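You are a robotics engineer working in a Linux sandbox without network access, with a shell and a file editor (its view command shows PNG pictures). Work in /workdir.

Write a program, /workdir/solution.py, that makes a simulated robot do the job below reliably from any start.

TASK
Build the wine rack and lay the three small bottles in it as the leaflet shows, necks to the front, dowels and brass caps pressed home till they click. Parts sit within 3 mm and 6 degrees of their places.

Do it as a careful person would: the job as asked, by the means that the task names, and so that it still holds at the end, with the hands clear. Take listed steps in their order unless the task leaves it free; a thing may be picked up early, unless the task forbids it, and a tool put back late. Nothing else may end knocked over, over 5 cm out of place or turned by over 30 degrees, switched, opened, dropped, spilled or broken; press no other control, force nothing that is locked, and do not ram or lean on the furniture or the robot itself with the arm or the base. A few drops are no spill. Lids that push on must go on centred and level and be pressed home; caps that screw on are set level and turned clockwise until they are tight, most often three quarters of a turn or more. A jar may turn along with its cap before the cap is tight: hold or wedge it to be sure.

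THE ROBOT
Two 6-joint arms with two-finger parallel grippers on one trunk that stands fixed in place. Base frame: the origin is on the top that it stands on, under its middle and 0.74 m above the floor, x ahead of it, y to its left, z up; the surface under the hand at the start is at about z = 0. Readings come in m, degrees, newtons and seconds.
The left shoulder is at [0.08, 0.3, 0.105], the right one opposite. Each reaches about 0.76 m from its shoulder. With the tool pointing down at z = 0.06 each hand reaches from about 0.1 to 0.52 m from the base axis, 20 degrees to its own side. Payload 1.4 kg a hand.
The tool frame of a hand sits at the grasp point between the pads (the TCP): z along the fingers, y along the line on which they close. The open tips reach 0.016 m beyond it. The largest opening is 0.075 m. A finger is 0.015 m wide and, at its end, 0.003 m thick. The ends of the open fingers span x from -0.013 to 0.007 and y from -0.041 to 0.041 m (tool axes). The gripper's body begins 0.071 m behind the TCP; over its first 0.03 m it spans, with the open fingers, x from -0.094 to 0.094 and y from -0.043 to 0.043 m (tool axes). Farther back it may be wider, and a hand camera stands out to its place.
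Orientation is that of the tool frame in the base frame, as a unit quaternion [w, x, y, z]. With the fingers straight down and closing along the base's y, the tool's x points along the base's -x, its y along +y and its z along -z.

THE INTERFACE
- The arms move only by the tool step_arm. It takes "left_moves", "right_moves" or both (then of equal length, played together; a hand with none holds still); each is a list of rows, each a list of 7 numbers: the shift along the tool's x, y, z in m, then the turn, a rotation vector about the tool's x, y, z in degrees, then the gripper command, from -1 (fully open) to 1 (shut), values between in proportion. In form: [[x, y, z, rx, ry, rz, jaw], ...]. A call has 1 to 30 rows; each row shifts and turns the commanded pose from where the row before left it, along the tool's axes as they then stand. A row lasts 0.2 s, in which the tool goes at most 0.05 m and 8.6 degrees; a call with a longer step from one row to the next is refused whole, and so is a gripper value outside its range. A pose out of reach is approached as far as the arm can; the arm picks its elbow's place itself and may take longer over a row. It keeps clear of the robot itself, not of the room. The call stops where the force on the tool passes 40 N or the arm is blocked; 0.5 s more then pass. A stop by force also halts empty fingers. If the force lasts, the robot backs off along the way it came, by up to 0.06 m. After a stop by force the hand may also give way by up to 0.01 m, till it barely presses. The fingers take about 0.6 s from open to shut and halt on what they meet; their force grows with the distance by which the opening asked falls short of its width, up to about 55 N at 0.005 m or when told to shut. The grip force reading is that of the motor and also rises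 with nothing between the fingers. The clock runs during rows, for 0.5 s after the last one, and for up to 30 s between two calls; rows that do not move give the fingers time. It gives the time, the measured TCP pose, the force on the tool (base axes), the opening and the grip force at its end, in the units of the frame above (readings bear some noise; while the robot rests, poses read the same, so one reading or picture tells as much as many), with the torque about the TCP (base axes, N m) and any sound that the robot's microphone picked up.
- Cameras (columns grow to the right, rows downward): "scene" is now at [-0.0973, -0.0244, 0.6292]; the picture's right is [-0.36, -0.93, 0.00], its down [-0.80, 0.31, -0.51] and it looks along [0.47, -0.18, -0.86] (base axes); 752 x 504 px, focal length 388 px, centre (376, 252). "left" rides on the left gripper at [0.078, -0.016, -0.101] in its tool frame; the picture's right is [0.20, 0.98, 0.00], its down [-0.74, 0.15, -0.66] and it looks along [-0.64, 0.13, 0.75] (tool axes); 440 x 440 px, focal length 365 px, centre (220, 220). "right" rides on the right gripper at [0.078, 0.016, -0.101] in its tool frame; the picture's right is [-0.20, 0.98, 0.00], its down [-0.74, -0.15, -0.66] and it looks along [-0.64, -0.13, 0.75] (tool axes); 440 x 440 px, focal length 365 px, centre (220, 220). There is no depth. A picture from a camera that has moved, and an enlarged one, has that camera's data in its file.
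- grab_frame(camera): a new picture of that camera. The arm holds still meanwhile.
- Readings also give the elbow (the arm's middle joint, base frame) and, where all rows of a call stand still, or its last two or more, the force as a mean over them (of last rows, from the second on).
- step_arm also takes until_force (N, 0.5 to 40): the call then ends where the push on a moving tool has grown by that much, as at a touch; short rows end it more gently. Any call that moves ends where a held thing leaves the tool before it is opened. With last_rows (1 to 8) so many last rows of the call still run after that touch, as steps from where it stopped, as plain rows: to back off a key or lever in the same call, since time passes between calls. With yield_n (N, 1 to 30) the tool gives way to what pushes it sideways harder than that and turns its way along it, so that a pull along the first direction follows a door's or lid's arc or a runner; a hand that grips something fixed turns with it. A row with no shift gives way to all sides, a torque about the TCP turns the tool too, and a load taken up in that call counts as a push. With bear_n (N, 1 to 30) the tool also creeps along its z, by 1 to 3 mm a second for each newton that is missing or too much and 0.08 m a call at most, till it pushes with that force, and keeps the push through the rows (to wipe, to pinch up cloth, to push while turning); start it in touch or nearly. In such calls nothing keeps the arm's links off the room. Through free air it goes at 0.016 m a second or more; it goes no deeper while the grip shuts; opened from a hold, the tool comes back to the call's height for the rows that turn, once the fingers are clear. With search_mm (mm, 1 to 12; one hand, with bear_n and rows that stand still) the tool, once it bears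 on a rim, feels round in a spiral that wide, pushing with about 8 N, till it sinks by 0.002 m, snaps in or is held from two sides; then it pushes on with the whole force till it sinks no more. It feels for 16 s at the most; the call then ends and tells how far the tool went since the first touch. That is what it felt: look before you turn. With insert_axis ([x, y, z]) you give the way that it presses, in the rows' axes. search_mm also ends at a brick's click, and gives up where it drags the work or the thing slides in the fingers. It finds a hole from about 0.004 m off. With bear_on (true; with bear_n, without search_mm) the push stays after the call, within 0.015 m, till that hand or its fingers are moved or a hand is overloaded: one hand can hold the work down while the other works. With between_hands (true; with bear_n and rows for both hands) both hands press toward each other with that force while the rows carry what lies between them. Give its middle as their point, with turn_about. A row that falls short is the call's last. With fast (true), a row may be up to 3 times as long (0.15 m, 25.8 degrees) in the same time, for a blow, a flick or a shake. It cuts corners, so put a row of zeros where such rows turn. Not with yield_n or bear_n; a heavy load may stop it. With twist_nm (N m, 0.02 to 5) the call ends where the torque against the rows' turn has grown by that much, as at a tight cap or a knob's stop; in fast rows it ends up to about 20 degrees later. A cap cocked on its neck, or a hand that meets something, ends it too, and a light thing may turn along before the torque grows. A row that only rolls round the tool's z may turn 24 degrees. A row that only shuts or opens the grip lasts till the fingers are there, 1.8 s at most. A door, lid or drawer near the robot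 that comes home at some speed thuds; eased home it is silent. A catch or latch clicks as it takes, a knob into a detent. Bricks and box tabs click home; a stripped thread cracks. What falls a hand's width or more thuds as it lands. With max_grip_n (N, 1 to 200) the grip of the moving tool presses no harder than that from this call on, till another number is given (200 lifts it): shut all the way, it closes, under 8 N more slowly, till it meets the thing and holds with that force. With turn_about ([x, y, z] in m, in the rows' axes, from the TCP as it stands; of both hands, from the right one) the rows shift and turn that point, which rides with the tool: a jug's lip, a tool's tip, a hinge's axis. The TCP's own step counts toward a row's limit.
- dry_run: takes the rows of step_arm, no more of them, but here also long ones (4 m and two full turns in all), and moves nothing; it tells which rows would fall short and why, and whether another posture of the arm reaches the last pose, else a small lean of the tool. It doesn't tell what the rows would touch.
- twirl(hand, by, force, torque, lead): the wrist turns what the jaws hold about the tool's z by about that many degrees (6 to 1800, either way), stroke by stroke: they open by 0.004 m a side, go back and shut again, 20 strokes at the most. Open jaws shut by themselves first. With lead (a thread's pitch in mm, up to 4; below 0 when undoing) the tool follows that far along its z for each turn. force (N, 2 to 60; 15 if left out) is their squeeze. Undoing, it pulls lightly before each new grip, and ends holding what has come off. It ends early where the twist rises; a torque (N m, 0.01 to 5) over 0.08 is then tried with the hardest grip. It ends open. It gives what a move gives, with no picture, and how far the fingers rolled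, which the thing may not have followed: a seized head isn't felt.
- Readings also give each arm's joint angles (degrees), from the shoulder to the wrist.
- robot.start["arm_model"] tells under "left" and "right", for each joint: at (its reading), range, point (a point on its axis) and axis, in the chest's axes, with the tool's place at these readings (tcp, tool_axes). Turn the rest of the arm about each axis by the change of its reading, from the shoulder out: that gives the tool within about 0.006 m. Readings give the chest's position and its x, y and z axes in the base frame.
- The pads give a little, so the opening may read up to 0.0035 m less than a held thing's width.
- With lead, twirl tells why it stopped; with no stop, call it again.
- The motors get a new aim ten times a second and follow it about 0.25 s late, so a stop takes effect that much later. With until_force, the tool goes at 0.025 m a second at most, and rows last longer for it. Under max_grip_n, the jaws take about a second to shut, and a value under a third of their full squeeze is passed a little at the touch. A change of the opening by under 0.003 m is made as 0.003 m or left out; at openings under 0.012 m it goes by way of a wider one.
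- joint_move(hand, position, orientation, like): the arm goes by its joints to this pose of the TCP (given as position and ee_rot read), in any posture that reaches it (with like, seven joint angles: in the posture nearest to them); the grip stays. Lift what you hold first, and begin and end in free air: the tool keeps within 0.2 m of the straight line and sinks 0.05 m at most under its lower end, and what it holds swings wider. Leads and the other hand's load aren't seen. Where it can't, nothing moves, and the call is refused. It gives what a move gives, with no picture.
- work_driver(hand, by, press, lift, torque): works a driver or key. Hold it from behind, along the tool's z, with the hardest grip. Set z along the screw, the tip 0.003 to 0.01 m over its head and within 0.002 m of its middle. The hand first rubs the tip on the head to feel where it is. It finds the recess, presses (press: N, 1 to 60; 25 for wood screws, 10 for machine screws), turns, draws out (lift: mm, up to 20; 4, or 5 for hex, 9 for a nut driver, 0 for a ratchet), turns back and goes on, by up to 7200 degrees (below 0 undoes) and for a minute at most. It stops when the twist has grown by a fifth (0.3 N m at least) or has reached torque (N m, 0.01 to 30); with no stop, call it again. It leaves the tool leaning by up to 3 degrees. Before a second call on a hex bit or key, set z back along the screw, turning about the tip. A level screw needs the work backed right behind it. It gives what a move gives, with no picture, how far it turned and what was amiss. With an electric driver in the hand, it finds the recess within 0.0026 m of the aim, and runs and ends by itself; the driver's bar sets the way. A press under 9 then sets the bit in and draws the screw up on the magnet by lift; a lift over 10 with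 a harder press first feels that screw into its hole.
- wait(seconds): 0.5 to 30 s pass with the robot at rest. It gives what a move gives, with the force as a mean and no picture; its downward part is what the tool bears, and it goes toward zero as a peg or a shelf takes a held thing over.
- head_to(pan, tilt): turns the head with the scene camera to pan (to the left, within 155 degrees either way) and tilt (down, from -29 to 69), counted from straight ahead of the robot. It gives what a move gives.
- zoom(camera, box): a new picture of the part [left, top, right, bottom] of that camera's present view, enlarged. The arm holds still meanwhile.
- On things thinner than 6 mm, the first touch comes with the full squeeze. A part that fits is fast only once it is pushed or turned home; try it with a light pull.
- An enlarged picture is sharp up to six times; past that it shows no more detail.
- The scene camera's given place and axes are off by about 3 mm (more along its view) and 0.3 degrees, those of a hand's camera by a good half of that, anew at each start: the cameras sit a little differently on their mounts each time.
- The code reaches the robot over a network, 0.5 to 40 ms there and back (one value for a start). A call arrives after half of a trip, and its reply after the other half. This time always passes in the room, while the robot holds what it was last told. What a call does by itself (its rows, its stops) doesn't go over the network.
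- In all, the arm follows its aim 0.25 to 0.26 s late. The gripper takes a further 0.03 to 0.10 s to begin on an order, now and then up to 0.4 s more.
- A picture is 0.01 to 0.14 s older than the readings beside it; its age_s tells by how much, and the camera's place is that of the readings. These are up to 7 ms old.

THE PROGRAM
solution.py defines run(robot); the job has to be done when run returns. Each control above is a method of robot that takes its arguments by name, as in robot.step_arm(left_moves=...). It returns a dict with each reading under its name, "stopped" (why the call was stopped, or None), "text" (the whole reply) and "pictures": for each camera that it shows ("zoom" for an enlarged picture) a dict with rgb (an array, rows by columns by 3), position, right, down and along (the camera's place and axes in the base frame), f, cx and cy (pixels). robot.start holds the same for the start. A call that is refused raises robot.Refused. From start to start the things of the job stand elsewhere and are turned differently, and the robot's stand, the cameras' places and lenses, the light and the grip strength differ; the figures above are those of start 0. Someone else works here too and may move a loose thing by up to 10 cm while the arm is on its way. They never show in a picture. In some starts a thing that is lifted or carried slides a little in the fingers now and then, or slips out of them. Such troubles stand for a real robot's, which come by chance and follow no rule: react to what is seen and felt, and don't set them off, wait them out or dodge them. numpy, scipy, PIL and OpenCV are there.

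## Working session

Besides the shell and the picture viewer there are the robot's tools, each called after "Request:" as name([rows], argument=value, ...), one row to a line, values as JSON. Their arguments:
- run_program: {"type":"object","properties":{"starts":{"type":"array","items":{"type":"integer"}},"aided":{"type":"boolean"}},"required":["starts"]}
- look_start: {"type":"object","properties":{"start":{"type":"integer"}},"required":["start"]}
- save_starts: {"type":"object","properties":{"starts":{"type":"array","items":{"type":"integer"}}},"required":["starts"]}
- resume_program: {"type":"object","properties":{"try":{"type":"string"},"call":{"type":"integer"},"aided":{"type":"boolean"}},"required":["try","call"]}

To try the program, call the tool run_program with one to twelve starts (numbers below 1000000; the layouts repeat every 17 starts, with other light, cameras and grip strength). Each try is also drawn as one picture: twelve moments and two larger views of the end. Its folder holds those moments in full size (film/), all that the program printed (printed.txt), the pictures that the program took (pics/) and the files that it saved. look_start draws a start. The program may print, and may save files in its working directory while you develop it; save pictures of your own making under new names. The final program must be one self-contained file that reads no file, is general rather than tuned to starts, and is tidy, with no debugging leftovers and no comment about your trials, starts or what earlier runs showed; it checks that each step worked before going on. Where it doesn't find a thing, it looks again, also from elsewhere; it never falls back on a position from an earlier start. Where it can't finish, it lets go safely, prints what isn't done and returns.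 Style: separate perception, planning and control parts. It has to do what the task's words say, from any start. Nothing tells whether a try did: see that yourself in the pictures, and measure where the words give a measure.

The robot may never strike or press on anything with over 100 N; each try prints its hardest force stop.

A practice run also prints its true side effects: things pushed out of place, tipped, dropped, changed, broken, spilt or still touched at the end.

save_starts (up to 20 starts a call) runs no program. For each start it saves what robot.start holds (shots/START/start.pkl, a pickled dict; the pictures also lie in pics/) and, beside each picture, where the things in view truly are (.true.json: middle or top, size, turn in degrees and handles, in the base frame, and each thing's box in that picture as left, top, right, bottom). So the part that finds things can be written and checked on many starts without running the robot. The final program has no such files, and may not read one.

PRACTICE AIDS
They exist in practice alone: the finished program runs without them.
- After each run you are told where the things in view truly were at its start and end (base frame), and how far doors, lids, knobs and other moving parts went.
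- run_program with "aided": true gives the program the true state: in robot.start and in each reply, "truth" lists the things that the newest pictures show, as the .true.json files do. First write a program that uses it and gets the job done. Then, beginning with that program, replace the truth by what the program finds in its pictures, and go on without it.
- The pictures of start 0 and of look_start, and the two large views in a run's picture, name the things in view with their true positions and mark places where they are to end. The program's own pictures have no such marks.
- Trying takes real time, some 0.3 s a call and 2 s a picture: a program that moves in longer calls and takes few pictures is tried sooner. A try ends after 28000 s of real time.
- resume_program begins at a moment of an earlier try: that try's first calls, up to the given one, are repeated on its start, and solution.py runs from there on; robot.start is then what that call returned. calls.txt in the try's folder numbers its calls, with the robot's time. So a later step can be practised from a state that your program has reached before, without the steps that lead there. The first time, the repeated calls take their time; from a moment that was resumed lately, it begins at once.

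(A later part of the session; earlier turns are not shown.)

```bash
cd /workdir; cat src/55_bench*; cat src/50_search*
```

```text
# ======================================================================================
# Perception: what is known of the bench
# ======================================================================================

SEEN, GONE = 0.38, 0.22
SEARCH_ORDER = [(BOARDS, 0.4), (["plinth"], 0.5), (["leaflet"], 0.45), (BOTTLES, 0.45), (RAILS, 0.6),
                (["cap"], 0.55), (["post"], 0.55), (["dowel"], 0.48)]


def bridge(along, heights):
    """The heights at -1 and 1 of the line that lies on these points like a stick with its middle at 0."""
    a, b = along < -0.05, along > 0.05
    slopes = (heights[b] - heights[a, None]) / (along[b] - along[a, None])
    middles = heights[b] - slopes * along[b]
    best = middles.argmax()
    return middles.flat[best] + slopes.flat[best] * np.array([-1, 1])


class Bench:
    """The kit's parts, the arms and the cameras, kept up to date from pictures."""

    def __init__(self):
        self.belief = Belief()
        self.linkages = {hand: Linkage(self.belief, hand) for hand in SIDE}
        self.cameras = {hand: Frame(self.belief, self.linkages[hand], np.eye(4), spread([1.2, 1.2, 2], 0.15)) for hand in SIDE}
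        self.cameras["scene"] = Frame(self.belief, None, np.eye(4), spread([3, 3, 5], 0.3))
        self.parts = [Part(self.belief, kind, SHAPES[kind]) for kind in KIT]
        self.plinth, self.steps = self.parts[KIT.index("plinth")], leaflet()
        self.plinth.local = turn(EZ, -135 * DEG)
        self.refuted, self.stale = [], True

    def known(self, *kinds):
        return [part for part in self.parts if part.state != "lost" and (not kinds or part.kind in kinds)]

    def lost(self, *kinds):
        return [part for part in self.parts if part.state == "lost" and (not kinds or part.kind in kinds)]

    def free_places(self):
        """The empty places of the first step that has any."""
        return next((free for step in self.steps if (free := [place for place in step if not place.part])), [])

    def fill(self, place, part):
        """Notes a part as being in its place, whereby those of the steps before are built in."""
        place.part, part.state = part, "fitted"
        for step in takewhile(lambda step: place not in step, self.steps):
            for earlier in step:
                earlier.part.state = "built in"

    def leave(self, place, T):
        """Notes that a hand has left a part in its place at about T, as far as holes and pegs allow."""
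        home, up = self.plinth.pose @ place.local, place.error(inv(self.plinth.pose) @ T)[1]
        if place.kind not in BOTTLES:
            T = pose(T[:3, :3], (*home[:2, 3], T[2, 3]))
        place.part.attach(self.plinth, above(T, -up * (place.part.clicked or up < 0)), spread(1, 1.5))

    def vacate(self, part):
        part.state, part.clicked = "loose", False
        for place in chain(*self.steps):
            if place.part is part:
                place.part = None

    def lose(self, part):
        self.vacate(part)
        part.attach(None, part.pose, np.zeros((6, 6)))
        part.state = "lost"

    def refute(self, part):
        """Notes that a close look did not find a part where it was thought to be."""
        self.stale = True
        if part.state == "loose" and part.kind not in ["plinth", *FIXTURES]:
            self.refuted.append((part.kind, part.middle))
            self.lose(part)

    def touch(self, part, point, support, height):
        """Takes in that a point of one part rests on another at this height in its frame."""
        (A, JA), (B, JB) = part.linear(self.belief.mean), support.linear(self.belief.mean)
        spot = apply(A, point)
        self.belief.observe(np.r_[EZ, np.cross(spot, EZ)] @ (JA - JB), height - apply(inv(B), spot)[2], 0.5 * MM)

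    def ground(self, X, without=None):
        """The height of what lies under these places."""
        height = np.zeros(len(X))
        for part in self.known(*SUPPORTS):
            near = norm(X[:, :2] - part.middle[:2]) < part.shape.reach
            if part is not without and part.state != "held" and near.any():
                height[near] = np.maximum(height[near], part.shape.top(part.pose, X[near]))
        return height

    def set_down(self, part, T, eye=None, shifts=3.0, yaw=3.0):
        """Lets a part come to rest near T: it sinks or rises on the rays from the eye, or else straight."""
        def raised(point, height):
            return point + height * (EZ if eye is None else (eye - point) / (eye[2] - point[2]))

        shape, bar = part.shape, part.kind in RAILS
        if bar:
            T = rolled(shape, T, -wrap(roll_of(T), np.pi / 2))
        for _ in range(2):
            ground = self.ground(apply(T, shape.core), part) * (part.kind not in ["plinth", *FIXTURES])
            sunk = ground - apply(T, shape.skin)[:, 2]
            if bar:
                ends = apply(T, [(-110 * MM, 0, 0), (110 * MM, 0, 0)])
                a, b = map(raised, ends, bridge(shape.skin[:, 0] / (110 * MM), sunk))
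                T = pose(rot(np.cross(T[:3, 0], unit(b - a)), 1.0) @ T[:3, :3], (a + b) / 2)
            else:
                T = pose(T[:3, :3], raised(T[:3, 3], np.percentile(sunk, 99)))
        upright = T[2, 2] > 0.995
        sure = np.ptp(ground) < 0.3 * MM and (upright or bar) or part.kind == "cap" and upright
        lying = isinstance(shape, Turned) and T[2, 2] < 0.85
        flat = lying and np.ptp(ground) < 0.3 * MM and abs(T[2, 2]) < 0.05
        tilt, rise = (0.05, 0.15) if sure else (1.5, 0.7) if flat or part.kind in BOTTLES else (8, 3) if lying else (2.5, 2.5)
        cov = spread([shifts, shifts, rise], [tilt * (3 if bar else 1), tilt, 2.5 * yaw if lying else yaw])
        part.attach(None, T, cov, level(*apply(T, shape.middle), bearing(T[:, 0])))

    def covers(self, camera, without=()):
        """What may hide things from a camera, as shapes, poses and margins."""
        pieces = [(part.shape, part.pose, 0.0) for part in self.known() if part not in without]
        for hand, linkage in self.linkages.items():
            if hand == camera:
                pieces += [(PALM, linkage.pose, 3 * MM)]
                pieces += [(finger.shape, finger.pose, 1.2 * MM) for finger in linkage.fingers if finger not in without]
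            else:
                pieces += [(shape, T, 8 * MM) for shape, T in linkage.body(linkage.angles)]
        return pieces

    def match(self, view, camera, parts, slide=(), without=()):
        return align(self.belief, view, self.cameras[camera], parts, self.covers(camera, [*parts, *without]), slide)

    def accept(self, match):
        self.belief.mean, self.belief.cov = match.mean, match.cov

    def around(self, view, camera, part):
        return view.crop(view.pixels(apply(inv(self.cameras[camera].pose) @ part.pose, part.shape.skin)), 45)

    def shown(self, view, camera, part):
        """The share of a part's outline that the picture would show."""
        back = inv(self.cameras[camera].pose)
        covers = [(shape, back @ T, grow) for shape, T, grow in self.covers(camera, [part])]
        M = back @ part.pose
        P = apply(M, part.shape.outline(inv(M)[:3, 3], part.shape.reach / 8)[0])
        return np.mean(view.inside(view.pixels(P)) & (P[:, 2] > 0.02) & uncovered(P, covers))

    def look(self, view, camera, slide=None):
        """Takes in a picture; tells for each part that it shows well enough how well its edges were met.

        The parts in slide (by default all that are not held) may lie far off, all by the same amount.
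        """
        slide = [part for part in self.parts if part.state != "held"] if slide is None else slide
        back, parts = inv(self.cameras[camera].pose), []
        for part in self.known():
            P = apply(back @ part.pose, part.shape.skin)
            if (view.inside(view.pixels(P)) & (P[:, 2] > 0.02)).sum() > 3:
                parts.append(part)
                part.doubt(spread([0.12, 0.12, 0.03], 0.03))
        if camera in SIDE:
            parts += self.linkages[camera].fingers
            self.belief.loosen(self.linkages[camera].rest, spread(0.12, 0.04))
        support, astray = {}, []
        for last in (False, False, True):
            if parts:
                match = self.match(view, camera, parts, slide, astray)
                support.update({part: match.support[part] for part in parts if match.seen[part] > 10})
                self.stale |= any(match.support[part] < GONE and match.seen[part] > 25 and part.state == "loose" for part in parts)
                poor = [part for part in parts if support.get(part, 1) < SEEN and part.kind != "finger"]
                if not poor or last:
                    self.accept(match)
                    break
                astray += poor
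                parts = [part for part in parts if part not in astray]
        return support

    def refit(self, view, camera, part):
        """Takes it that a part has moved or slid, by as little as will do, if the picture shows so; gives its support."""
        def skin(match):
            return apply(inv(self.cameras[camera].linear(match.mean)[0]) @ part.linear(match.mean)[0], part.shape.skin)

        if part.parent is None:
            axes, doubts = shift(*part.middle), [spread([s, s, 0.05], [0.02, 0.02, s]) for s in (2, 8)]
        elif part.parent is self.plinth:
            axes, doubts = shift(*part.middle), [spread(1.5, 3)]
        else:
            axes, doubts = part.parent.pose, [spread([s, 0.1, s], [0.2, 2 * s, 0.2]) for s in (1.3, 5, 12)]
        mean, cov, near = self.belief.mean.copy(), self.belief.cov.copy(), norm(apply(inv(axes) @ part.pose, part.shape.skin)) < 50 * MM
        stayed = self.match(view, camera, [part], [part])
        moved = None
        for doubt in doubts:
            part.doubt(doubt, axes)
            trial = self.match(view, camera, [part], [part])
            moved = trial if not moved or trial.support[part] > moved.support[part] + 0.04 else moved
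            if moved.support[part] > max(0.6, stayed.support[part] - 0.05):
                break
        way = norm(np.cross(skin(moved) - skin(stayed), unit(skin(stayed))))[near].max(initial=0)
        if moved.support[part] > max(0.5, stayed.support[part] + (-0.05 if way > 1.3 * MM and moved.support[part] > 0.65 else 0.12)):
            self.accept(moved)
            return moved.support[part]
        self.belief.mean, self.belief.cov = mean, cov
        return stayed.support[part]

    def overlaps(self, part):
        skin = apply(part.pose, 0.7 * part.shape.skin + 0.3 * part.shape.middle)
        others = [other for other in self.known() if other is not part and ((other.kind in BOARDS) == (part.kind in BOARDS) or not part.upright)]
        return any(np.mean(other.shape.distance(apply(inv(other.pose), skin)) < -1.5 * MM) > 0.08 for other in others)

    def put(self, view, camera, part, T, board=None):
        """Supposes a lost part at T, free or in a board's seat; tells whether it could be seen there."""
        if board:
            part.attach(board, T, spread([1, 1, 3], 2) if board is self.plinth else spread([1, 1, 0.4], 1))
        else:
            self.set_down(part, T, self.cameras[camera].pose[:3, 3])
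        return self.shown(view, camera, part) > 0.25 and not self.overlaps(part)

    def test(self, search, view, camera, part, T, board=None):
        """How well a lost part fits the picture near T, and the match."""
        for _ in range(2):
            if not self.put(view, camera, part, T, board):
                return 0.0, None
            close = self.around(view, camera, part)
            match = self.match(close, camera, [part])
            T = part.linear(match.mean)[0]
            if board or match.support[part] < 0.35:
                break
        if part.shape.reach > 50 * MM or board:
            return match.support[part], match
        seen = self.cameras[camera].pose @ inv(self.cameras[camera].linear(match.mean)[0]) @ T
        return (search.merit(close, part.shape, seen, self.covers(camera, [part])) + match.support[part]) / 2, match

    def trials(self, search, view, camera, kind):
        """Poses that are worth testing for a lost part, each with the board whose seat it is."""
        part, (board_kind, seats) = self.lost(kind)[0], SLOTS.get(kind, ("", []))
        seats = [(board.pose @ T, board) for board in self.known(board_kind) for T in seats]
        seats += [(above(plinth.pose @ place.local, height), plinth) for plinth in self.known("plinth")
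                  for place in self.free_places() if place.kind == kind for height in (0, 8 * MM)]
        found = [seat for seat in seats if search.tint(kind, seat[0]) > 0.5]
        for group in stances(kind):
            free = ((T, None) for T in islice(search.propose(kind, group), 30) if self.put(view, camera, part, T))
            found += islice(free, len(self.lost(kind)) + 3)
        return found

    def search(self, view, camera, leniency=1.0):
        """Looks for the lost parts all over a picture, the large ones first."""
        def merit(kind, T, board):
            part = self.lost(kind)[0]
            fit, match = self.test(search, view, camera, part, T, board)
            return fit - 0.15 * sum(other == kind and norm(spot - part.middle) < 12 * MM for other, spot in self.refuted), match

        def explain():
            search.back = inv(self.cameras[camera].pose)
            for part in filterfalse(explained.__contains__, self.known()):
                explained.append(part)
                search.explain(part.shape, part.pose, self.covers(camera, [part]))
                if part.kind in ["leaflet", *BOTTLES]:
                    search.block(part.shape, part.pose)

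        if not self.lost():
            return
        search, explained = Search(view, self.cameras[camera].pose, self.ground, leniency), []
        explain()
        for kinds, least in SEARCH_ORDER:
            trials = [(kind, *trial) for kind in kinds if self.lost(kind) for trial in self.trials(search, view, camera, kind)]
            merits = [merit(kind, T, board)[0] + 0.1 * bool(board) + 0.05 * T[2, 2] for kind, T, board in trials]
            for index in np.argsort(merits)[::-1]:
                kind = trials[index][0]
                if merits[index] > 0.7 * least and self.lost(kind):
                    fit, match = merit(*trials[index])
                    if fit > least:
                        self.accept(match)
                        self.lost(kind)[0].state = "loose"
                        explain()

    def review(self, view, camera, insist):
        """Drops the parts that a picture does not show where they were, and searches it for all that are lost."""
        for _ in range(2):
            support, facing = self.look(view, camera), self.plinth.pose[:, 0]
            adrift = self.plinth.state == "lost" or support.get(self.plinth, 1) < SEEN
            for part in self.known():
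                least = {"loose": SEEN, "fitted": GONE}.get(part.state, 0)
                absurd = part.state == "loose" and not part.upright and self.overlaps(part)
                if (absurd or support.get(part, 1) < least) and not (adrift and part.parent is self.plinth):
                    self.lose(part)
            self.search(view, camera)
            if insist or any(part.shape.reach > 50 * MM for part in self.lost()):
                self.search(view, camera, 1.6)
            if facing @ self.plinth.pose[:, 0] < 0:
                self.plinth.reframe(self.plinth.pose @ turn(EZ, np.pi))
            if not adrift or all(part.parent is not self.plinth for part in self.parts):
                break
        self.stale = False


# ======================================================================================
# Perception: searching a picture for the kit's parts
# ======================================================================================

def stances(kind):
    """The ways in which a part may rest, as groups of poses over a spot of the ground."""
    shape = SHAPES[kind]
    step = 6 * MM / shape.reach
    if kind in FIXTURES:
        return [[turn(EZ, yaw) @ turn(EY, 30 * DEG * (kind == "leaflet")) for yaw in np.arange(-20 * DEG, 20 * DEG, step)]]
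    if not isinstance(shape, Turned):
        rolls = [(0, np.pi)] + [(np.pi / 2, 2 * np.pi), (np.pi, np.pi)] * (kind in RAILS)
        return [[turn(EZ, yaw) @ grounded(shape, turn(EX, roll)) for yaw in np.arange(0, span, step)] for roll, span in rolls]
    lying = [shift(z=shape.radius * np.cos(rise)) @ turn(EZ, yaw) @ turn(EY, np.pi / 2 - rise)
             for rise in ([0, 16 * DEG] if kind == "post" else [0])
             for yaw in np.arange(0, np.pi if kind == "dowel" else 2 * np.pi, min(step, 30 * DEG))]
    return [[np.eye(4)], lying]


def grounded(shape, T):
    """T, shifted so that the shape lies on the ground with its middle over the origin."""
    return shift(*-apply(T, shape.middle)[:2], -apply(T, shape.skin)[:, 2].min()) @ T


def roll_of(T):
    return np.arctan2(T[2, 1], T[2, 2])


def rolled(shape, T, angle):
    """The pose of a bar after it has rolled over its lowest edge, the one ahead if it lies flat."""
    heights = apply(T @ turn(EX, 0.01 * angle), shape.skin * (0, 1, 1))[:, 2]
    edge = shape.skin[heights.argmin()]
    return T @ shift(*edge) @ turn(EX, angle) @ shift(*-edge)


class Search:
    """Scores poses of parts by the colours and the edges of one picture that known things leave unexplained."""
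    BURNT = np.log(14 + 238)

    def __init__(self, view, camera, ground, leniency):
        self.view = view.scaled(min(view.f, 720 * camera[2, 3] / abs(camera[2, 2])))
        self.back, self.ground, self.leniency, self.known = inv(camera), ground, leniency, np.zeros((0, 4))
        self.edges = np.array([cv2.dilate(m, np.ones((3, 3), np.uint8)) for m in self.view.edge_maps(0.8)])
        self.edges[:, [0, -1]] = self.edges[:, :, [0, -1]] = 0.3
        self.open = np.pad(np.ones(self.view.size[::-1] - 2, np.float32), 1, constant_values=0.3)
        self.tone = cv2.blur(self.view.tone, (3, 3))
        uv = self.view.pixels(apply(self.back, self.spots(12 * MM)))
        tones = sample(self.tone, uv[self.view.inside(uv)])
        colours, warmth = np.c_[tones.mean(1), -np.diff(tones)], tones[:, 0] - tones[:, 2]
        self.table = np.median(colours[(warmth <= np.median(warmth)) & (colours[:, 0] > np.median(colours[:, 0]) - 0.6)], 0)

    def spots(self, step):
        xy = np.stack(np.meshgrid(*(np.arange(a, b, step) for a, b in WORK_AREA.T)), -1).reshape(-1, 2)
        spots = np.c_[xy, np.zeros(len(xy))]
        return spots + np.outer(self.ground(spots), EZ)

    def block(self, shape, T):
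        """Marks what a large thing covers as telling nothing by its colour."""
        P = apply(self.back @ T, list(product(*zip(shape.low, shape.high))) if shape is not BOTTLE else shape.skin)
        if P[:, 2].min() > 0.02:
            cv2.fillConvexPoly(self.open, cv2.convexHull(np.round(self.view.pixels(P)).astype(np.int32)), 0.3)

    def likeness(self, kind, tone):
        """How well colours suit a kind of part; a channel that is burnt out may have been brighter."""
        light, red, yellow = np.float32(self.table + LOOKS[kind][0])
        r, g, b = np.moveaxis(tone, -1, 0)
        b = np.where(b > self.BURNT, np.maximum(b, light - (red + 2 * yellow) / 3), b)
        g = np.where(g > self.BURNT, np.maximum(g, b + yellow), g)
        r = np.where(r > self.BURNT, np.maximum(r, g + red), r)
        offs = (r + g + b) / 3 - light, r - g - red, g - b - yellow
        return np.exp(-0.5 * sum(np.square(np.square(off / (width * self.leniency))) for off, width in zip(offs, LOOKS[kind][1])))

    def tint(self, kind, T):
        """How well the picture's colours suit a part at T."""
        uv = self.view.pixels(apply(self.back @ T, np.array(LOOKS[kind][2]) * MM))
        return self.likeness(kind, sample(self.tone, uv)).mean()

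    def explain(self, shape, T, covers):
        """Takes the edges of a known thing out."""
        M = self.back @ T
        X, D, _ = visible_edges(self.view, shape, M, [(s, self.back @ S, grow) for s, S, grow in covers], 1.5)
        uv, normal = project_edges(self.view, M, X, D)
        self.known = np.r_[self.known, np.c_[uv, normal]]
        step = max(shape.reach / 75 * self.view.f / M[2, 3], 1.5)
        for centre, (nx, ny), k in zip(uv, normal, direction_bins(normal)):
            ends = np.round(centre + step / 2 * np.array([(ny, -nx), (-ny, nx)])).astype(int).tolist()
            for near in (k - 1, k, (k + 1) % 8):
                cv2.line(self.edges[near], *ends, 0.25, 3)

    def merit(self, view, shape, T, covers):
        """How well a sharp view of the same picture shows the sides and the ends of a round part at T, beyond known edges."""
        M = self.back @ T
        X, D, W = visible_edges(view, shape, M, [(s, self.back @ S, grow) for s, S, grow in covers], 3)
        if not len(X):
            return 0.0
        offset, clear = match_edges(view, *project_edges(view, M, X, D), 3)
        uv, normal = project_edges(self.view, M, X, D)
        near = self.known[((self.known[:, :2] > uv.min(0) - 3) & (self.known[:, :2] < uv.max(0) + 3)).all(1)]
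        apart = uv[:, None] - near[:, :2]
        old = ((norm(apart) < 2.5) & (abs((apart * near[:, 2:]).sum(-1)) < 1.2) & (abs(normal @ near[:, 2:].T) > 0.93)).any(1)
        met, merits = clear * np.exp(-0.5 * (offset / 1.4) ** 2), []
        _, all_D, all_W = visible_edges(view, shape, M, (), 3)
        for lengthwise in (True, False):
            telling = W * (1 - 0.85 * old) * ((abs(D[:, 2]) > 0.7) == lengthwise)
            prior = 0.12 * all_W @ ((abs(all_D[:, 2]) > 0.7) == lengthwise) + 1e-6
            merits.append((telling @ met + prior / 3) / (telling.sum() + prior))
        return np.mean(merits) - 0.15 * np.average(old, weights=W)

    def lookup(self, maps, layers, P, offsets):
        """The maps' values at the points P (camera frame) for each of their offsets."""
        (width, height), P = self.view.size, P.astype(np.float32)
        scale = np.float32(self.view.f) / np.maximum(P[:, 2] + offsets[:, 2:], 1e-3)
        u, v = (((P[:, k] + offsets[:, k:k + 1]) * scale + np.float32(self.view.c[k] + 0.5)).clip(0, size - 1).astype(np.int32)
                for k, size in enumerate((width, height)))
        return maps.take((layers * height + v) * width + u)

    def propose(self, kind, group):
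        """Yields the likeliest poses of a part, the best first."""
        shape, marks = SHAPES[kind], np.array(LOOKS[kind][2]) * MM
        likeness = np.minimum(self.likeness(kind, self.tone), self.open)
        if shape.reach < 50 * MM:
            likeness *= cv2.dilate(self.edges.max(0), np.ones((15, 15), np.uint8)) > 0.45
        spots, found = self.spots((3.5 if shape.reach > 50 * MM else 2.5) * MM), []
        cells = np.floor(spots[:, :2] / 0.16) @ (1, 100)
        for cell in np.unique(cells):
            here = spots[cells == cell]
            offsets, centre = ((here - here.mean(0)) @ self.back[:3, :3].T).astype(np.float32), self.back @ shift(*here.mean(0))
            for stance in group:
                M = centre @ stance
                tint = self.lookup(likeness, 0, apply(M, marks), offsets).mean(1)
                keep = np.flatnonzero(tint > 0.5)
                if M[2, 3] < 0.05 or not len(keep):
                    continue
                X, D, W = shape.outline(inv(M)[:3, 3], shape.reach / 7)
                bins = direction_bins(project_edges(self.view, M, X, D)[1]).astype(np.int32)
                score = self.lookup(self.edges, bins, apply(M, X), offsets[keep]) @ (W / W.sum()) * tint[keep] ** 0.3
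                for _ in range(3):
                    best = score.argmax()
                    found.append((score[best], shift(*here[keep[best]]) @ stance))
                    score[norm(here[keep] - here[keep[best]]) < 15 * MM] = 0
        chosen, ends = [], [shape.middle, (shape.high + shape.middle) / 2 * (EZ if isinstance(shape, Turned) else EX)]
        for score, T in sorted(found, key=lambda entry: -entry[0]):
            if score > 0.3 and all(norm(apply(T, ends) - others).max() > 12 * MM for others in chosen):
                chosen.append(apply(T, ends))
                yield T
```

```bash
cd /workdir; cat src/40_belief*; cat dev/hooks.py; cat dev/ed.py; cat dev/ev.sh
```

```text
# ======================================================================================
# Perception: one Kalman filter over the cameras' mounts, the arms' errors and the parts' places
# ======================================================================================

def spread(shifts, turns):
    """A covariance of a twist from deviations in mm and degrees."""
    return np.diag(np.r_[np.broadcast_to(shifts, 3) * MM, np.broadcast_to(turns, 3) * DEG] ** 2)


class Belief:
    """A Gaussian over all unknowns, which their owners hold as blocks."""

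    def __init__(self):
        self.mean, self.cov = np.zeros(0), np.zeros((0, 0))

    def add(self, cov, mean=0.0):
        block = slice(len(self.mean), len(self.mean) + len(cov))
        self.mean, self.cov = np.r_[self.mean, np.broadcast_to(mean, len(cov))], np.pad(self.cov, (0, len(cov)))
        self.cov[block, block] = cov
        return block

    def reset(self, block, cov):
        self.mean[block] = self.cov[block] = self.cov[:, block] = 0
        self.cov[block, block] = cov

    def loosen(self, block, cov, keep=1.0):
        """Adds uncertainty to a block, of whose old value only the share keep lasts."""
        self.mean[block] *= keep
        self.cov[block] *= keep
        self.cov[:, block] *= keep
        self.cov[block, block] += cov

    def observe(self, gradient, error, noise):
        """Takes in one measured number that is off by this error from what the mean gives."""
        reach = self.cov @ gradient
        gain = reach / (gradient @ reach + noise ** 2)
        self.mean, self.cov = self.mean + gain * error, self.cov - np.outer(gain, reach)


class Frame:
    """A pose that hangs on a parent frame (or the room), uncertain by a twist in its own axes."""

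    def __init__(self, belief, parent, local, cov):
        self.belief, self.parent, self.local = belief, parent, local
        self.block = None if cov is None else belief.add(cov)

    def linear(self, x):
        """The pose for the unknowns x, and its twist in the room for a change of each of them."""
        T, J = self.parent.linear(x) if self.parent else (np.eye(4), np.zeros((6, len(x))))
        T = T @ self.local
        if self.block:
            T = T @ twist(x[self.block])
            J[:, self.block] += adjoint(T)
        return T, J

    @property
    def pose(self):
        return self.linear(self.belief.mean)[0]

    @property
    def offset(self):
        """The pose in the parent's frame."""
        return self.local @ twist(self.belief.mean[self.block]) if self.block else self.local

    def attach(self, parent, T, cov, axes=None):
        """Hangs the frame on a parent at the room pose T; cov is that of a twist of the frame axes (default: level at T)."""
        A = adjoint(inv(T) @ (shift(*T[:3, 3]) if axes is None else axes))
        self.parent, self.local = parent, inv(parent.pose) @ T if parent else T
        self.belief.reset(self.block, A @ cov @ A.T)

    def doubt(self, cov, axes=None):
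        """Adds the uncertainty of a twist of the frame axes (default: level at its own place)."""
        T = self.pose
        A = adjoint(inv(T) @ (shift(*T[:3, 3]) if axes is None else axes))
        self.belief.loosen(self.block, A @ cov @ A.T)

    def reframe(self, T):
        """Calls another room pose the frame's own, for a thing that looks the same there."""
        change, cov = inv(self.pose) @ T, self.belief.cov
        self.local, self.belief.mean[self.block] = self.offset @ change, 0
        cov[self.block] = adjoint(inv(change)) @ cov[self.block]
        cov[:, self.block] = cov[:, self.block] @ adjoint(inv(change)).T


class Part(Frame):
    """A frame with a shape; its state is lost, loose, held, fitted or built in."""

    def __init__(self, belief, kind, shape, parent=None, cov=np.zeros((6, 6))):
        super().__init__(belief, parent, np.eye(4), cov)
        self.kind, self.shape, self.state, self.clicked = kind, shape, "lost", False

    @property
    def middle(self):
        return apply(self.pose, self.shape.middle)

    @property
    def upright(self):
        return self.pose[2, 2] > 0.85

    @property
    def toppled(self):
        return self.kind not in BOTTLES and self.pose[2, 2] < 0.995


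class Linkage:
    """Where an arm's tool truly is at given angles: joint offsets, sag, a shifted base and a rest that varies with posture."""
    REST = spread(0.5, 0.15)

    def __init__(self, belief, hand):
        self.belief, self.hand, self.angles, self.barred = belief, hand, None, []
        self.offsets = belief.add(np.eye(6) * (1.5 * DEG) ** 2)
        self.sag = belief.add(np.diag(np.array([0, 0.04, 0.06, 0.25, 0.4, 0]) * DEG) ** 2, np.array([0, 0.04, 0.07, 0.45, 1.0, 0]) * DEG)
        self.base, self.rest = belief.add(spread(5, 0.7)), belief.add(self.REST)
        self.fingers = [Part(belief, "finger", FINGERS[side], self, cov=None) for side in (1, -1)]

    def linear(self, x, angles=None):
        angles = self.angles if angles is None else angles
        torques, B = weight_torques(self.hand, angles), twist(x[self.base])
        T, points, axes = forward(self.hand, angles + x[self.offsets] + x[self.sag] * torques)
        T = B @ T @ twist(x[self.rest])
        J = np.zeros((6, len(x)))
        J[:, self.offsets] = adjoint(B) @ np.c_[np.cross(points, axes), axes].T
        J[:, self.sag] = J[:, self.offsets] * torques
        J[:, self.base], J[:, self.rest] = adjoint(B), adjoint(T)
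        return T, J

    @property
    def pose(self):
        return self.at(self.angles)

    def at(self, angles):
        return self.linear(self.belief.mean, angles)[0]

    def solve(self, T, rounds=2):
        """The angles at which the tool truly is at T, or None."""
        x = self.belief.mean
        bent = inverse(self.hand, inv(twist(x[self.base])) @ T @ inv(twist(x[self.rest])))
        if bent is None:
            return None
        angles = bent - x[self.offsets]
        for _ in range(rounds):
            angles = bent - x[self.offsets] - x[self.sag] * weight_torques(self.hand, angles)
        return angles

    def update(self, angles, gap):
        if self.angles is not None:
            keep = np.exp(-norm(angles - self.angles) / (40 * DEG))
            self.belief.loosen(self.rest, (1 - keep ** 2) * self.REST, keep)
        self.angles = angles
        for finger, side in zip(self.fingers, (1, -1)):
            finger.local = shift(y=side * gap / 2)

    def body(self, angles):
        """The arm as shapes with their poses."""
        T, points = self.at(angles), forward(self.hand, angles)[1]
        pieces = [(finger.shape, T @ finger.local) for finger in self.fingers] + [(PALM, T), (HAND_CAMERA, T)]
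        joints = [points[0] * (1, 1, 0), *points[1:4], points[5]]
        for a, b in zip(joints, joints[1:]):
            axis = unit(b - a)
            along = pose(rot(unit(np.cross(EZ, axis)), np.arccos(axis[2])), a)
            pieces.append((Shape(cylinders=[(0.036, -0.035, norm(b - a) + 0.035)]), along))
        return pieces


class Match:
    """The outcome of laying parts on a picture: a new mean and covariance, and how well each part's edges were met."""

    def __init__(self, mean, cov, support, seen):
        self.mean, self.cov, self.support, self.seen = mean, cov, support, seen


STRETCH = 0.7 * MM * 24 * MM


def align(belief, view, camera, parts, covers, slide=()):
    """An iterated Kalman step that lays the parts' edges on the picture's; covers are (shape, room pose, margin).

    Light makes things look a little larger or smaller than they are, so each part may swell and stretch as a whole.
    """
    def relate(x):
        C, Jc = camera.linear(x)
        back = inv(C)
        frames = [part.linear(x) for part in parts]
        return back, [back @ T for T, _ in frames], np.concatenate([adjoint(back) @ (J - Jc) for _, J in frames])

    def outlines(back, poses):
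        fixed = [(shape, back @ T, grow) for shape, T, grow in covers]
        moving = [(part.shape, M, 1.2 * MM if part.kind == "finger" else 0.0) for part, M in zip(parts, poses)]
        return [visible_edges(view, part.shape, M, fixed + moving[:i] + moving[i + 1:])
                for i, (part, M) in enumerate(zip(parts, poses))]

    x, count = belief.mean.copy(), len(parts)
    back, poses, J = relate(x)
    edges = outlines(back, poses)
    blocks = [slice(6 * i, 6 * i + 6) for i in range(count)]
    S, spans = J @ belief.cov @ J.T, np.full(count, 2.5)
    for i, (M, (X, D, _)) in enumerate(zip(poses, edges)):
        if len(X):
            G = edge_gradients(view, apply(M, X), project_edges(view, M, X, D)[1])
            spans[i] += 2.5 * np.sqrt(np.percentile(((G @ S[blocks[i], blocks[i]]) * G).sum(1), 80))
    final = False
    for turn_number in range(12):
        flat = [project_edges(view, M, X, D) for M, (X, D, _) in zip(poses, edges)]
        wide = [i for i in range(count) if turn_number == 0 and parts[i] in slide and spans[i] > 12 and len(edges[i][0])]
        if wide:
            uv, normal, W = (np.concatenate([(*flat[i], edges[i][2])[k] for i in wide]) for k in range(3))
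            slid = ((best_slide(view, uv, normal, W, min(spans[wide].max(), 110)) - uv) * normal).sum(1)
            slid = dict(zip(wide, np.split(slid, np.cumsum([len(edges[i][0]) for i in wide])[:-1])))
        spans = np.minimum(spans, 36)
        rows = {}
        for i, (M, (X, _, W), (uv, normal)) in enumerate(zip(poses, edges, flat)):
            if len(X) and (i in wide or not wide):
                P = apply(M, X)
                offset, clear = (slid[i], np.ones(len(X))) if i in wide else match_edges(view, uv, normal, spans[i])
                noise = np.hypot(0.5, 0.12 * MM * view.f / np.median(P[:, 2]))
                G = edge_gradients(view, P, normal)
                shape = parts[i].shape
                growth = np.array([0.7 * noise * np.median(P[:, 2]) / view.f * shape.outward(X),
                                   STRETCH / shape.reach ** 2 * (X - shape.middle)])
                rows[i] = G, offset, W * clear, noise, (G[:, :3] * (growth @ M[:3, :3].T)).sum(-1)
        S, moved, step = J @ belief.cov @ J.T, J @ (x - belief.mean), np.zeros(6 * count)
        for tight in (0.6, 0.4, 0.25, 0.25):
            A, b = np.zeros((6 * count, 6 * count)), np.zeros(6 * count)
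            for i, (G, offset, W, noise, swell) in rows.items():
                width = max(tight * spans[i], 1.5 * noise)
                w = W / (1 + len(W) / 40) / max(noise, 0.1 * spans[i]) ** 2
                if i not in wide:
                    w = w / (1 + ((offset - G @ step[blocks[i]]) / width) ** 2) ** 2
                weighted = G.T * w - (G.T * w) @ swell.T @ np.linalg.solve(np.eye(2) + (swell * w) @ swell.T, swell * w)
                A[blocks[i], blocks[i]], b[blocks[i]] = weighted @ G, weighted @ offset
            gain = np.linalg.inv(np.eye(6 * count) + A @ S)
            pull = gain @ (b + A @ moved)
            step = S @ pull - moved
        reach = belief.cov @ J.T
        x = belief.mean + reach @ pull
        if final:
            break
        final = spans.max() <= 4
        back, poses, J = relate(x)
        if wide or final or turn_number == 2:
            edges = outlines(back, poses)
        spans = np.maximum(np.minimum(spans * 0.65, 20 if wide else 36), 2.5)
    support, seen = dict.fromkeys(parts, 0.0), dict.fromkeys(parts, 0.0)
    for i, (G, offset, W, noise, swell) in rows.items():
        seen[parts[i]] = edges[i][2].sum()
        support[parts[i]] = W @ np.exp(-0.5 * ((offset - G @ step[blocks[i]]) / (2.5 * noise)) ** 2) / seen[parts[i]]
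    cov = belief.cov - reach @ gain @ A @ reach.T
    return Match(x, (cov + cov.T) / 2, support, seen)




# ---------------- development hooks ----------------
import pickle, time, os, sys, traceback, functools, glob
np.set_printoptions(precision=1, suppress=True, linewidth=200)
NAMES = {'limestone plinth': 'plinth', 'two bottle back rail': 'low back rail', 'two bottle neck rail': 'low neck rail', 'one bottle back rail': 'top back rail', 'one bottle neck rail': 'top neck rail', 'brass post cap': 'cap', 'rack post': 'post', 'beech dowel': 'dowel', 'small rose bottle': 'rose', 'small merlot bottle': 'merlot', 'small chardonnay bottle': 'chardonnay'}
class Dev:
    n = 0; t = 0; troubles = 0; robot = None; depth = 0; pics = 0; truth = []; log = None; job = None; heard = []
def say(*a):
    if Dev.log is None: Dev.log = open('dev.txt', 'a')
    print('%d %.0fs' % (Dev.n, Dev.t), ' ' * Dev.depth, *a, file=Dev.log); Dev.log.flush()
class Proxy:
    def __getattr__(self, name):
        if name.startswith('__'): raise AttributeError(name)
        if name in ('start', 'Refused'): return getattr(Dev.robot, name)
        def call(**kw):
            r = getattr(Dev.robot, name)(**kw)
            Dev.n += 1; Dev.t = r.get('t', Dev.t); Dev.last = r if 't' in r else Dev.last
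            if r.get('truth'): Dev.truth = r['truth']
            for l in r['text'].splitlines():
                if l.startswith('heard'): say('!!', l)
            if r.get('stopped'): say('!! stopped', r['stopped'])
            s = dict(r); s['pictures'] = {c: {k: v for k, v in p.items() if k != 'rgb'} for c, p in r.get('pictures', {}).items()}
            with open('log.pkl', 'ab') as f: pickle.dump((Dev.n, name, kw, s), f)
            return r
        return call
def pname(p): return p.kind.replace(' rail', '').replace(' ', '_') + (str([q for q in Dev.job.bench.parts if q.kind == p.kind].index(p)) if p.kind in ('dowel', 'post', 'cap') else '')
def short(a):
    if isinstance(a, Part): return pname(a) + str(np.round(a.middle * 1e3).astype(int))
    if isinstance(a, Hold): return 'hold(%s lean %d x %d z %d slack %.0f cost %.1f head %d roll %d)' % (a.hand, np.degrees(np.arctan2(a.grasp.tool[0, 2], -a.grasp.tool[2, 2])), a.grasp.tool[0, 3] * 1e3, a.grasp.tool[2, 3] * 1e3, a.slack * 1e3, a.cost, np.degrees(bearing(-a.tool[:, 0])), np.degrees(a.tool[2, 1]))
    if isinstance(a, Arm): return a.hand
    if isinstance(a, Place): return 'place(%s %d %d)' % (a.kind, a.local[0, 3] * 1e3, a.local[1, 3] * 1e3)
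    return ''
def trace(cls, name, after=None, quiet=False):
    f = getattr(cls, name)
    @functools.wraps(f)
    def g(self, *a, **k):
        if not quiet: say(name, *map(short, a))
        Dev.depth += 1
        try: r = f(self, *a, **k)
        except Missed as e:
            if not getattr(e, 'said', 0): say('** ', e); e.said = 1; Dev.troubles += 1
            raise
        finally: Dev.depth -= 1
        if after: say(' ' + name + ':', after(self, r, *a, **k))
        return r
    setattr(cls, name, g)
def rel(p):
    pl = Dev.job.bench.plinth; T = inv(pl.pose) @ p.pose
    return '%s at %s ax %s' % (pname(p), T[:3, 3] * 1e3, np.degrees(T[:2, 2]) if p.kind not in BOTTLES else np.degrees(T[[0, 2], 2])) + (' yaw %.1f' % np.degrees(wrap(bearing(T[:, 0]), np.pi)) if p.kind in RAILS else '')
def terr(p):
    c = [q for q in Dev.truth if NAMES.get(q['name']) == p.kind and norm(p.middle - q['centre']) < .02]
    return 'err %s' % ((p.middle - min(c, key=lambda q: norm(p.middle - q['centre']))['centre']) * 1e3) if c else ''
def state(arm):
    return 'F %s gap %.1f ' % (np.array(Dev.last[arm.hand + '_force']), arm.gap * 1e3) + (rel(arm.load) + ' ' + terr(arm.load) if arm.load else 'tool %s' % (arm.tool[:3, 3] * 1e3))
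def inhand(arm):
    T = inv(arm.load.offset); return 'inhand %s lean %.1f roll %.1f' % (T[:3, 3] * 1e3, np.degrees(np.arctan2(T[0, 2], -T[2, 2])), np.degrees(T[1, 2]))
_look = Bench.look
def look(self, view, camera, slide=None):
    before = {p: p.middle for p in self.known()}; t = time.process_time()
    if Dev.keep: pickle.dump((self, camera, slide, View(view.rgb, view.f, view.c, view.T)), open('look%03d.pkl' % Dev.n, 'wb'))
    s = _look(self, view, camera, slide); t = time.process_time() - t
    out = []
    for p, v in s.items():
        if p.kind == 'finger':
            if v < .5: out.append('fin %.2f' % v)
        elif p.state == 'held' or v < .6 or norm(p.middle - before[p]) > .001 or len(s) < 6:
            out.append('%s %.2f' % (pname(p), v) + (' d%s' % ((p.middle - before[p]) * 1e3) if norm(p.middle - before[p]) > .0005 else ''))
    say('look', camera, 'f%d n%d cpu%.1f' % (view.f, len(s), t), '|'.join(out))
    im = view.rgb.copy(); back = inv(self.cameras[camera].pose)
    parts = self.known() + (self.linkages[camera].fingers if camera in SIDE else [])
    cov = [(a, back @ b, c) for a, b, c in self.covers(camera, parts)]; Ms = [(p.shape, back @ p.pose, 0.) for p in parts]
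    for i, (sh, M, _) in enumerate(Ms):
        P = apply(M, sh.skin)
        if not (view.inside(view.pixels(P)) & (P[:, 2] > .02)).any(): continue
        X, D, W = visible_edges(view, sh, M, Ms[:i] + Ms[i + 1:] + cov, 4)
        for u in np.round(project_edges(view, M, X, D)[0]).astype(int): im[u[1], u[0]] = (0, 255, 255)
    cv2.imwrite('v%03d.jpg' % Dev.n, im[..., ::-1], [cv2.IMWRITE_JPEG_QUALITY, 93, cv2.IMWRITE_JPEG_SAMPLING_FACTOR, cv2.IMWRITE_JPEG_SAMPLING_FACTOR_444])
    return s
Bench.look = look
def errors(job):
    out = []
    for q in Dev.truth:
        c = job.bench.known(NAMES.get(q['name'], '?'))
        if c:
            p = min(c, key=lambda p: norm(p.middle - q['centre'])); e = (p.middle - q['centre']) * 1e3
            if norm(e) > 4: out.append('%s %s' % (pname(p), e))
    return ' '.join(out)
for n in ('grip', 'unload', 'put_down', 'thread', 'drag', 'lay', 'mend', 'nudge'): trace(Skills, n)
trace(Skills, 'true_up', lambda s, r, arm, *a: state(arm), True)
trace(Bench, 'refute'); trace(Skills, 'inspect', lambda s, r, p: short(p) + ' ' + terr(p))
trace(Job, 'clear')
trace(Skills, 'fit', lambda s, r, arm, place: rel(place.part) + ' ' + terr(place.part) + ' plinth ' + terr(s.bench.plinth) if place.part else 'NOT PLACED')
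trace(Skills, 'seat', lambda s, r, arm, *a: state(arm), True)
_refit = Bench.refit
def refit(self, view, camera, part):
    before = part.pose; r = _refit(self, view, camera, part); d = untwist(inv(before) @ part.pose)
    if norm(d) > 1e-9 or part.state != 'held': say('~~ refit', pname(part), part.state, '%.2f' % r, (part.pose - before)[:3, 3] * 1e3, np.degrees(d[3:]))
    return r
Bench.refit = refit
_see = Skills.see
def see(self, camera, *a, **k):
    try: return _see(self, camera, *a, **k)
    finally:
        if camera in SIDE and self.arms[camera].load: say('  ' + inhand(self.arms[camera]), terr(self.arms[camera].load))
Skills.see = see
trace(Skills, 'see', None, True); trace(Skills, 'go', None, True); trace(Skills, 'pick', None, True)
trace(Arm, 'close', lambda s, r, *a: state(s), True)
trace(Arm, 'land', lambda s, r, *a: state(s), True)
trace(Arm, 'push', lambda s, r, *a: '%.0f ' % a[2] + state(s), True)
trace(Arm, 'haul', lambda s, r, T, *a: 'miss %s %.1fdeg ' % ((T[:3, 3] - s.tool[:3, 3]) * 1e3, np.degrees(untwist(T @ inv(s.tool))[5])) + state(s), True)
trace(Arm, 'aim', lambda s, r, *a, **k: 'off %.1f ' % (r[1] * 1e3) + state(s), True)
trace(Job, 'survey', lambda s, r: 'lost %s ' % [p.kind for p in s.bench.lost()] + errors(s))
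trace(Job, 'tour', lambda s, r: ' '.join('%s off %s cam %s' % (h, np.degrees(s.bench.belief.mean[s.bench.linkages[h].offsets]), s.bench.belief.mean[s.bench.cameras[h].block][:3] * 1e3) for h in SIDE))
trace(Job, 'free_hands')
_advance = Job.advance
class Stop(Exception): pass
def advance(self):
    tried, self.tried, mishaps, self.mishaps = self.tried, {}, self.mishaps, None
    for v in self.eyes.lenses.values(): v.cache = {}; v.__dict__.pop('tone', None)
    with open('state%03d.pkl' % Dev.n, 'wb') as f: pickle.dump({'job': self, 'n': Dev.n}, f)
    self.tried, self.mishaps = tried, mishaps
    done = sum(bool(p.part) for s in self.bench.steps for p in s)
    say('== advance', done, 'cpu %.0f' % time.process_time(), errors(self))
    if done >= CFG.get('stop', 99) or Dev.troubles >= CFG.get('troubles', 99): raise Stop()
    if CFG.get('moves') and self.calibrated:
        if not hasattr(Dev, 'moves'):
            Dev.mrng = np.random.default_rng(int(abs(Dev.robot.start['pictures']['scene']['position'][1]) * 1e7)); Dev.moves = [(k, Dev.mrng.integers(a, b + 1)) for k, a, b in CFG['moves']]
        for k, at in list(Dev.moves):
            if done >= at and not self.bench.stale and self.bench.known(k):
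                Dev.moves.remove((k, at)); p = self.bench.known(k)[0]; d = Dev.mrng.uniform(.01, .07) * rot(EZ, Dev.mrng.uniform(0, 6.3)) @ EX; yaw = Dev.mrng.uniform(-12, 12)
                T = shift(*d) @ about(p.middle, yaw * DEG) @ p.pose; p.local = (inv(p.parent.pose) if p.parent else np.eye(4)) @ T @ inv(twist(self.bench.belief.mean[p.block]))
                say('DROP-MOVE', k, d * 1e3, '%.0f deg' % yaw)
    for p in self.fitted():
        if self.flaw(p) and p.mends < 2: say('?? flaw', self.flaw(p), rel(p.part), terr(p.part))
    return _advance(self)
Job.advance = advance
_sweep = Arm.sweep
def sweep(self, legs, *a, **k):
    """drop test: opens the jaws part way along a carry"""
    drops = CFG.get('drops')
    if drops and self.load and self.load.state == 'held':
        if not hasattr(Dev, 'rng'):
            Dev.rng = np.random.default_rng(int(abs(Dev.robot.start['pictures']['scene']['position'][0]) * 1e7)); Dev.plan = {kinds: n for kinds, n in drops}
        for kinds in Dev.plan:
            if any(s in self.load.kind for s in kinds.split()) and Dev.plan[kinds] > 0 and Dev.rng.random() < .6:
                Dev.plan[kinds] -= 1; follow = self.follow
                def cut(path, **kw):
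                    del self.follow; n = max(2, int(len(path) * Dev.rng.uniform(.15, .95))); cmds = self.lead(path)
                    say('DROP', short(self.load), 'at', apply(self.linkage.at(path[n - 1]) @ self.load.offset, self.load.shape.middle) * 1e3)
                    self.send(cmds + cmds[-1:], [self.jaw] * max(n - 1, 1) + [jaw_for(self.width + .02)] * (len(cmds) + 1 - max(n - 1, 1)))
                self.follow = cut; break
    return _sweep(self, legs, *a, **k)
Arm.sweep = sweep
trace(Job, 'advance', None, True)
class Unp(pickle.Unpickler):
    def find_class(self, m, n): return globals()[n] if n in globals() and isinstance(globals()[n], type) and not m.startswith(('numpy', 'scipy')) else super().find_class(m, n)
_run = run
def run(robot):
    Dev.robot, Dev.last, Dev.keep = robot, robot.start, CFG.get('keep')
    pickle.dump(dict(robot.start), open('start.pkl', 'wb'))
    if __name__ not in sys.modules or not hasattr(sys.modules[__name__], 'Job'):
        import types; m = types.ModuleType(__name__); m.__dict__.update(globals()); sys.modules[__name__] = m
    try:
        if robot.start.get('t', 1) > 0 and 'resume' in CFG:
            d = Unp(open(CFG['resume'], 'rb')).load(); job = Dev.job = d['job']; Dev.n = d['n']
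            job.tried = {p: [] for p in job.bench.parts}; job.mishaps = (Missed, robot.Refused)
            for p in job.bench.parts: p.shape = SHAPES[p.kind]
            for l in job.bench.linkages.values(): l.barred = getattr(l, 'barred', [])
            if 'exec' in CFG: exec(CFG['exec'], globals(), {'job': job})
            job.work(); job.report()
        else:
            init = Job.__init__
            def hooked(self, r): Dev.job = self; init(self, r)
            Job.__init__ = hooked
            _run(Proxy())
    except Stop: pass
    except Exception: say(traceback.format_exc()); print(traceback.format_exc()[-600:])
    job = Dev.job
    print('done', sum(bool(p.part) for s in job.bench.steps for p in s), 'troubles', Dev.troubles, 't', Dev.t, 'cpu %.0f' % time.process_time(), 'MB', __import__('resource').getrusage(0).ru_maxrss // 1024)
import glob
def path(k): return glob.glob(f'/workdir/src/{k}_*.py')[0] if str(k).isdigit() else k
def sub(k, old, new, count=1):
    p=path(k);s=open(p).read(); assert s.count(old)==count,(p,old[:80],s.count(old)); open(p,'w').write(s.replace(old,new))
def between(k, a, b, new):
    p=path(k);s=open(p).read();i=s.index(a);j=s.index(b,i+1) if b else len(s);open(p,'w').write(s[:i]+new+s[j:])
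#!/bin/bash
# ev.sh RUN from [to] : main events
awk -v a=${2:-0} -v b=${3:-9999} '$1>=a && $1<=b' /workdir/runs/$1/dev.txt | grep -E "clear|grip|nudge|\*\*|haul|put_down|refute|!!|~~|fit |mend|drag|\?\?|close:|DROP|unload${4:+|$4}" | sed -E 's/ +/ /g; s/cpu[0-9.]+ //' | cut -c1-160
```

```bash
cd /workdir; ls runs | tail -12; dev/ev.sh 032_start472 0 9999 'inspect|survey|look' | awk '$1>60' | head -120
```

```text
031_start467
031_start468
031_start469
031_start470
032_start471
032_start472
032_start473
032_start474
032_start475
032_start476
032_start478
032_start480
62 116s !! heard: snap
66 120s look right f364 n8 
66 120s grip dowel0[218 96 35] hold(right lean 14 x 0 z 37 slack 9 cost 0.7 head 0 roll 0)
69 125s look right f364 n15 
72 130s close: F [-0.6 1. 4.3] gap 10.5 tool [218.3 95.9 48.4]
74 132s look right f364 n14 dowel0 0.76 d[-0.4 -0. 0.6]
74 132s fit right place(dowel -95 60)
77 137s look right f364 n8 dowel0 0.80 d[ 0.4 0.4 -0.5]
79 138s look right f867 n4 plinth 0.90|dowel0 0.82
80 138s look scene f2156 n6 bottle_board 0.57|dowel0 0.79
87 149s !! heard: snap
91 153s look right f364 n8 
91 153s grip dowel2[218 158 35] hold(right lean 14 x 0 z 37 slack 9 cost 0.9 head 75 roll 0)
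94 159s look right f364 n11 
97 164s close: F [ 2.4 10.2 0.1] gap 10.5 tool [218.9 158.1 47.7]
99 166s look right f364 n10 dowel2 0.82 d[0.7 0.5 1.4]
99 166s fit right place(dowel 95 -60)
102 170s look right f364 n11 dowel2 0.74 d[ 0.5 -0.4 -0.1]
104 172s look right f877 n5 parts_board 0.53|plinth 0.91|dowel2 0.61
105 172s look scene f2156 n3 parts_board 0.70|plinth 0.90|post0 0.82 d[0.2 0.6 0. ]
117 189s !! heard: snap
121 193s look right f364 n9 
121 193s inspect dowel3[233 233 15]
126 202s look left f364 n7 dowel3 0.52 d[0.5 1.3 0.3]
127 202s look scene f2156 n3 parts_board 0.66|post1 0.91|dowel3 0.48 d[-0.2 -0.1 1. ]
127 202s refute dowel3[233 234 17]
127 202s ** the dowel is not where it was
129 205s survey
140 214s look scene f1000 n22 
141 220s survey: lost [] plinth [6. 1.1 0.1] post2 [ 6. 2.3 -1. ] post1 [ 6.1 2.2 -0.9] post3 [ 6. 2.1 -0.8] post0 [ 6.2 1.8 -0.7] low_back [ 6. 2. -0.1] low_ne
141 220s inspect dowel3[232 233 16]
144 225s look left f364 n7 dowel3 0.48 d[-0.2 2.2 -0.9]
145 225s look scene f2156 n4 parts_board 0.64|post1 0.92|post2 0.93|dowel3 0.57 d[ 0.3 -0.5 -1. ]
145 225s refute dowel3[232 235 14]
145 225s ** the dowel is not where it was
147 228s survey
158 237s look scene f1000 n22 
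159 243s survey: lost ['dowel'] plinth [6. 1.1 0.2] post2 [ 6. 2.3 -1. ] post1 [ 6. 2.1 -0.9] post3 [ 6. 2.1 -0.8] post0 [ 6.1 1.7 -0.7] low_back [ 5.9 2. -0.1]
162 248s look right f364 n12 
165 252s look right f364 n12 dowel3 0.10
165 252s refute dowel3[444 112 53]
168 259s look right f364 n11 
174 267s look left f364 n13 dowel3 0.45
177 271s look left f364 n14 dowel3 0.18
177 271s refute dowel3[437 142 14]
177 271s ** the dowel is nowhere to be seen
179 276s survey
191 287s look scene f1000 n22 
192 295s survey: lost [] plinth [6. 1. 0.2] post2 [ 6. 2.3 -1. ] post1 [ 6. 2.1 -0.9] post3 [ 6.1 2.1 -0.8] post0 [ 6. 1.7 -0.7] low_back [ 5.9 2. -0.1] low_nec
192 295s inspect dowel3[ 434 -471 34]
195 298s look right f364 n7 dowel3 0.32
195 298s ~~ refit dowel3 loose 0.32 [0. 0. 0.] [0. 0. 0.]
195 298s refute dowel3[ 434 -471 34]
195 298s ** the dowel is not where it was
197 302s survey
208 309s look scene f1000 n22 
209 318s survey: lost ['dowel'] plinth [6. 1. 0.2] post2 [ 6.1 2.2 -1. ] post1 [ 6. 2.1 -0.9] post3 [ 6.1 2.1 -0.8] post0 [ 6. 1.7 -0.7] low_back [ 5.9 2. -0.1]
212 322s look right f364 n12 
215 327s look right f364 n11 
218 334s look right f364 n11 
224 342s look left f364 n13 dowel3 0.47 d[-0.5 -0.9 0. ]
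227 346s look left f364 n14 dowel3 0.14
227 346s refute dowel3[437 141 14]
227 346s ** the dowel is nowhere to be seen
229 351s survey
241 362s look scene f1000 n22 
242 370s survey: lost ['dowel'] plinth [6. 1.1 0.3] post2 [ 6.1 2.3 -1. ] post1 [ 6. 2.2 -0.8] post3 [ 6.2 2.1 -0.8] post0 [ 6. 1.7 -0.7] low_back [ 6. 2.1 -0.2
245 374s look right f364 n12 
248 378s look right f364 n12 dowel3 0.11
248 378s refute dowel3[361 6 39]
251 385s look right f364 n11 
256 393s look left f364 n14 dowel3 0.19
256 393s refute dowel3[433 219 33]
259 398s look left f364 n13 
259 398s ** the dowel is nowhere to be seen
261 403s survey
272 414s look scene f1000 n22 
273 422s survey: lost ['dowel'] plinth [6. 1.1 0.3] post2 [ 6.1 2.3 -1. ] post1 [ 6.1 2.1 -0.8] post3 [ 6.2 2.1 -0.8] post0 [ 5.9 1.7 -0.7] low_back [ 6. 2.1 -0
276 426s look right f364 n12 
279 431s look right f364 n12 dowel3 0.31
282 436s look right f364 n11 
287 443s look left f364 n13 dowel3 0.35
290 447s look left f364 n14 dowel3 0.04
290 447s refute dowel3[374 30 34]
290 447s ** the dowel is nowhere to be seen
292 452s survey
304 463s look scene f1000 n22 
305 471s survey: lost ['dowel'] plinth [6. 1.1 0.4] post2 [ 6.2 2.3 -1. ] post1 [ 6.1 2.1 -0.8] post3 [ 6.2 2.1 -0.8] post0 [ 6. 1.7 -0.7] low_back [ 6. 2.1 -0.
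308 475s look right f364 n12 
311 480s look right f364 n11 
314 486s look right f364 n11 
319 495s look left f364 n12 
322 499s look left f364 n13 
322 499s inspect dowel3[ 425 -387 34]
327 507s look right f364 n8 dowel3 0.15
327 507s ~~ refit dowel3 loose 0.99 [ -4.2 -10.1 0.5] [-20.1 0.7 -2.1]
328 507s look scene f2156 n7 rose 0.50|dowel3 0.95 d[ 2.6 -1.9 -2.8]
328 507s refute dowel3[ 422 -407 32]
328 507s ** the dowel is not where it was
330 511s survey
342 519s look scene f1000 n22 
343 528s survey: lost ['dowel'] plinth [5.8 1.2 0.4] post2 [ 6.2 2.3 -1. ] post1 [ 6. 2.1 -0.8] post3 [ 6.1 2.1 -0.8] post0 [ 5.9 1.7 -0.7] low_back [ 6. 2.1 -0
346 532s look right f364 n12 
349 537s look right f364 n11 
352 544s look right f364 n11 
357 551s look left f364 n13 dowel3 0.47
360 555s look left f364 n14 dowel3 0.11
360 555s refute dowel3[437 142 14]
360 555s ** the dowel is nowhere to be seen
362 560s survey
373 570s look scene f1000 n22 
374 578s survey: lost ['dowel'] plinth [5.8 1.2 0.4] post2 [ 6.1 2.3 -1. ] post1 [ 6.1 2.2 -0.8] post3 [ 6.2 2.2 -0.8] post0 [ 5.9 1.8 -0.7] low_back [ 6. 2.1 -
377 583s look right f364 n12 
380 587s look right f364 n11 
383 594s look right f364 n11 
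389 601s look left f364 n14 dowel3 0.18
389 601s refute dowel3[299 271 24]
392 607s look left f364 n14 
392 607s ** the dowel is nowhere to be seen
```

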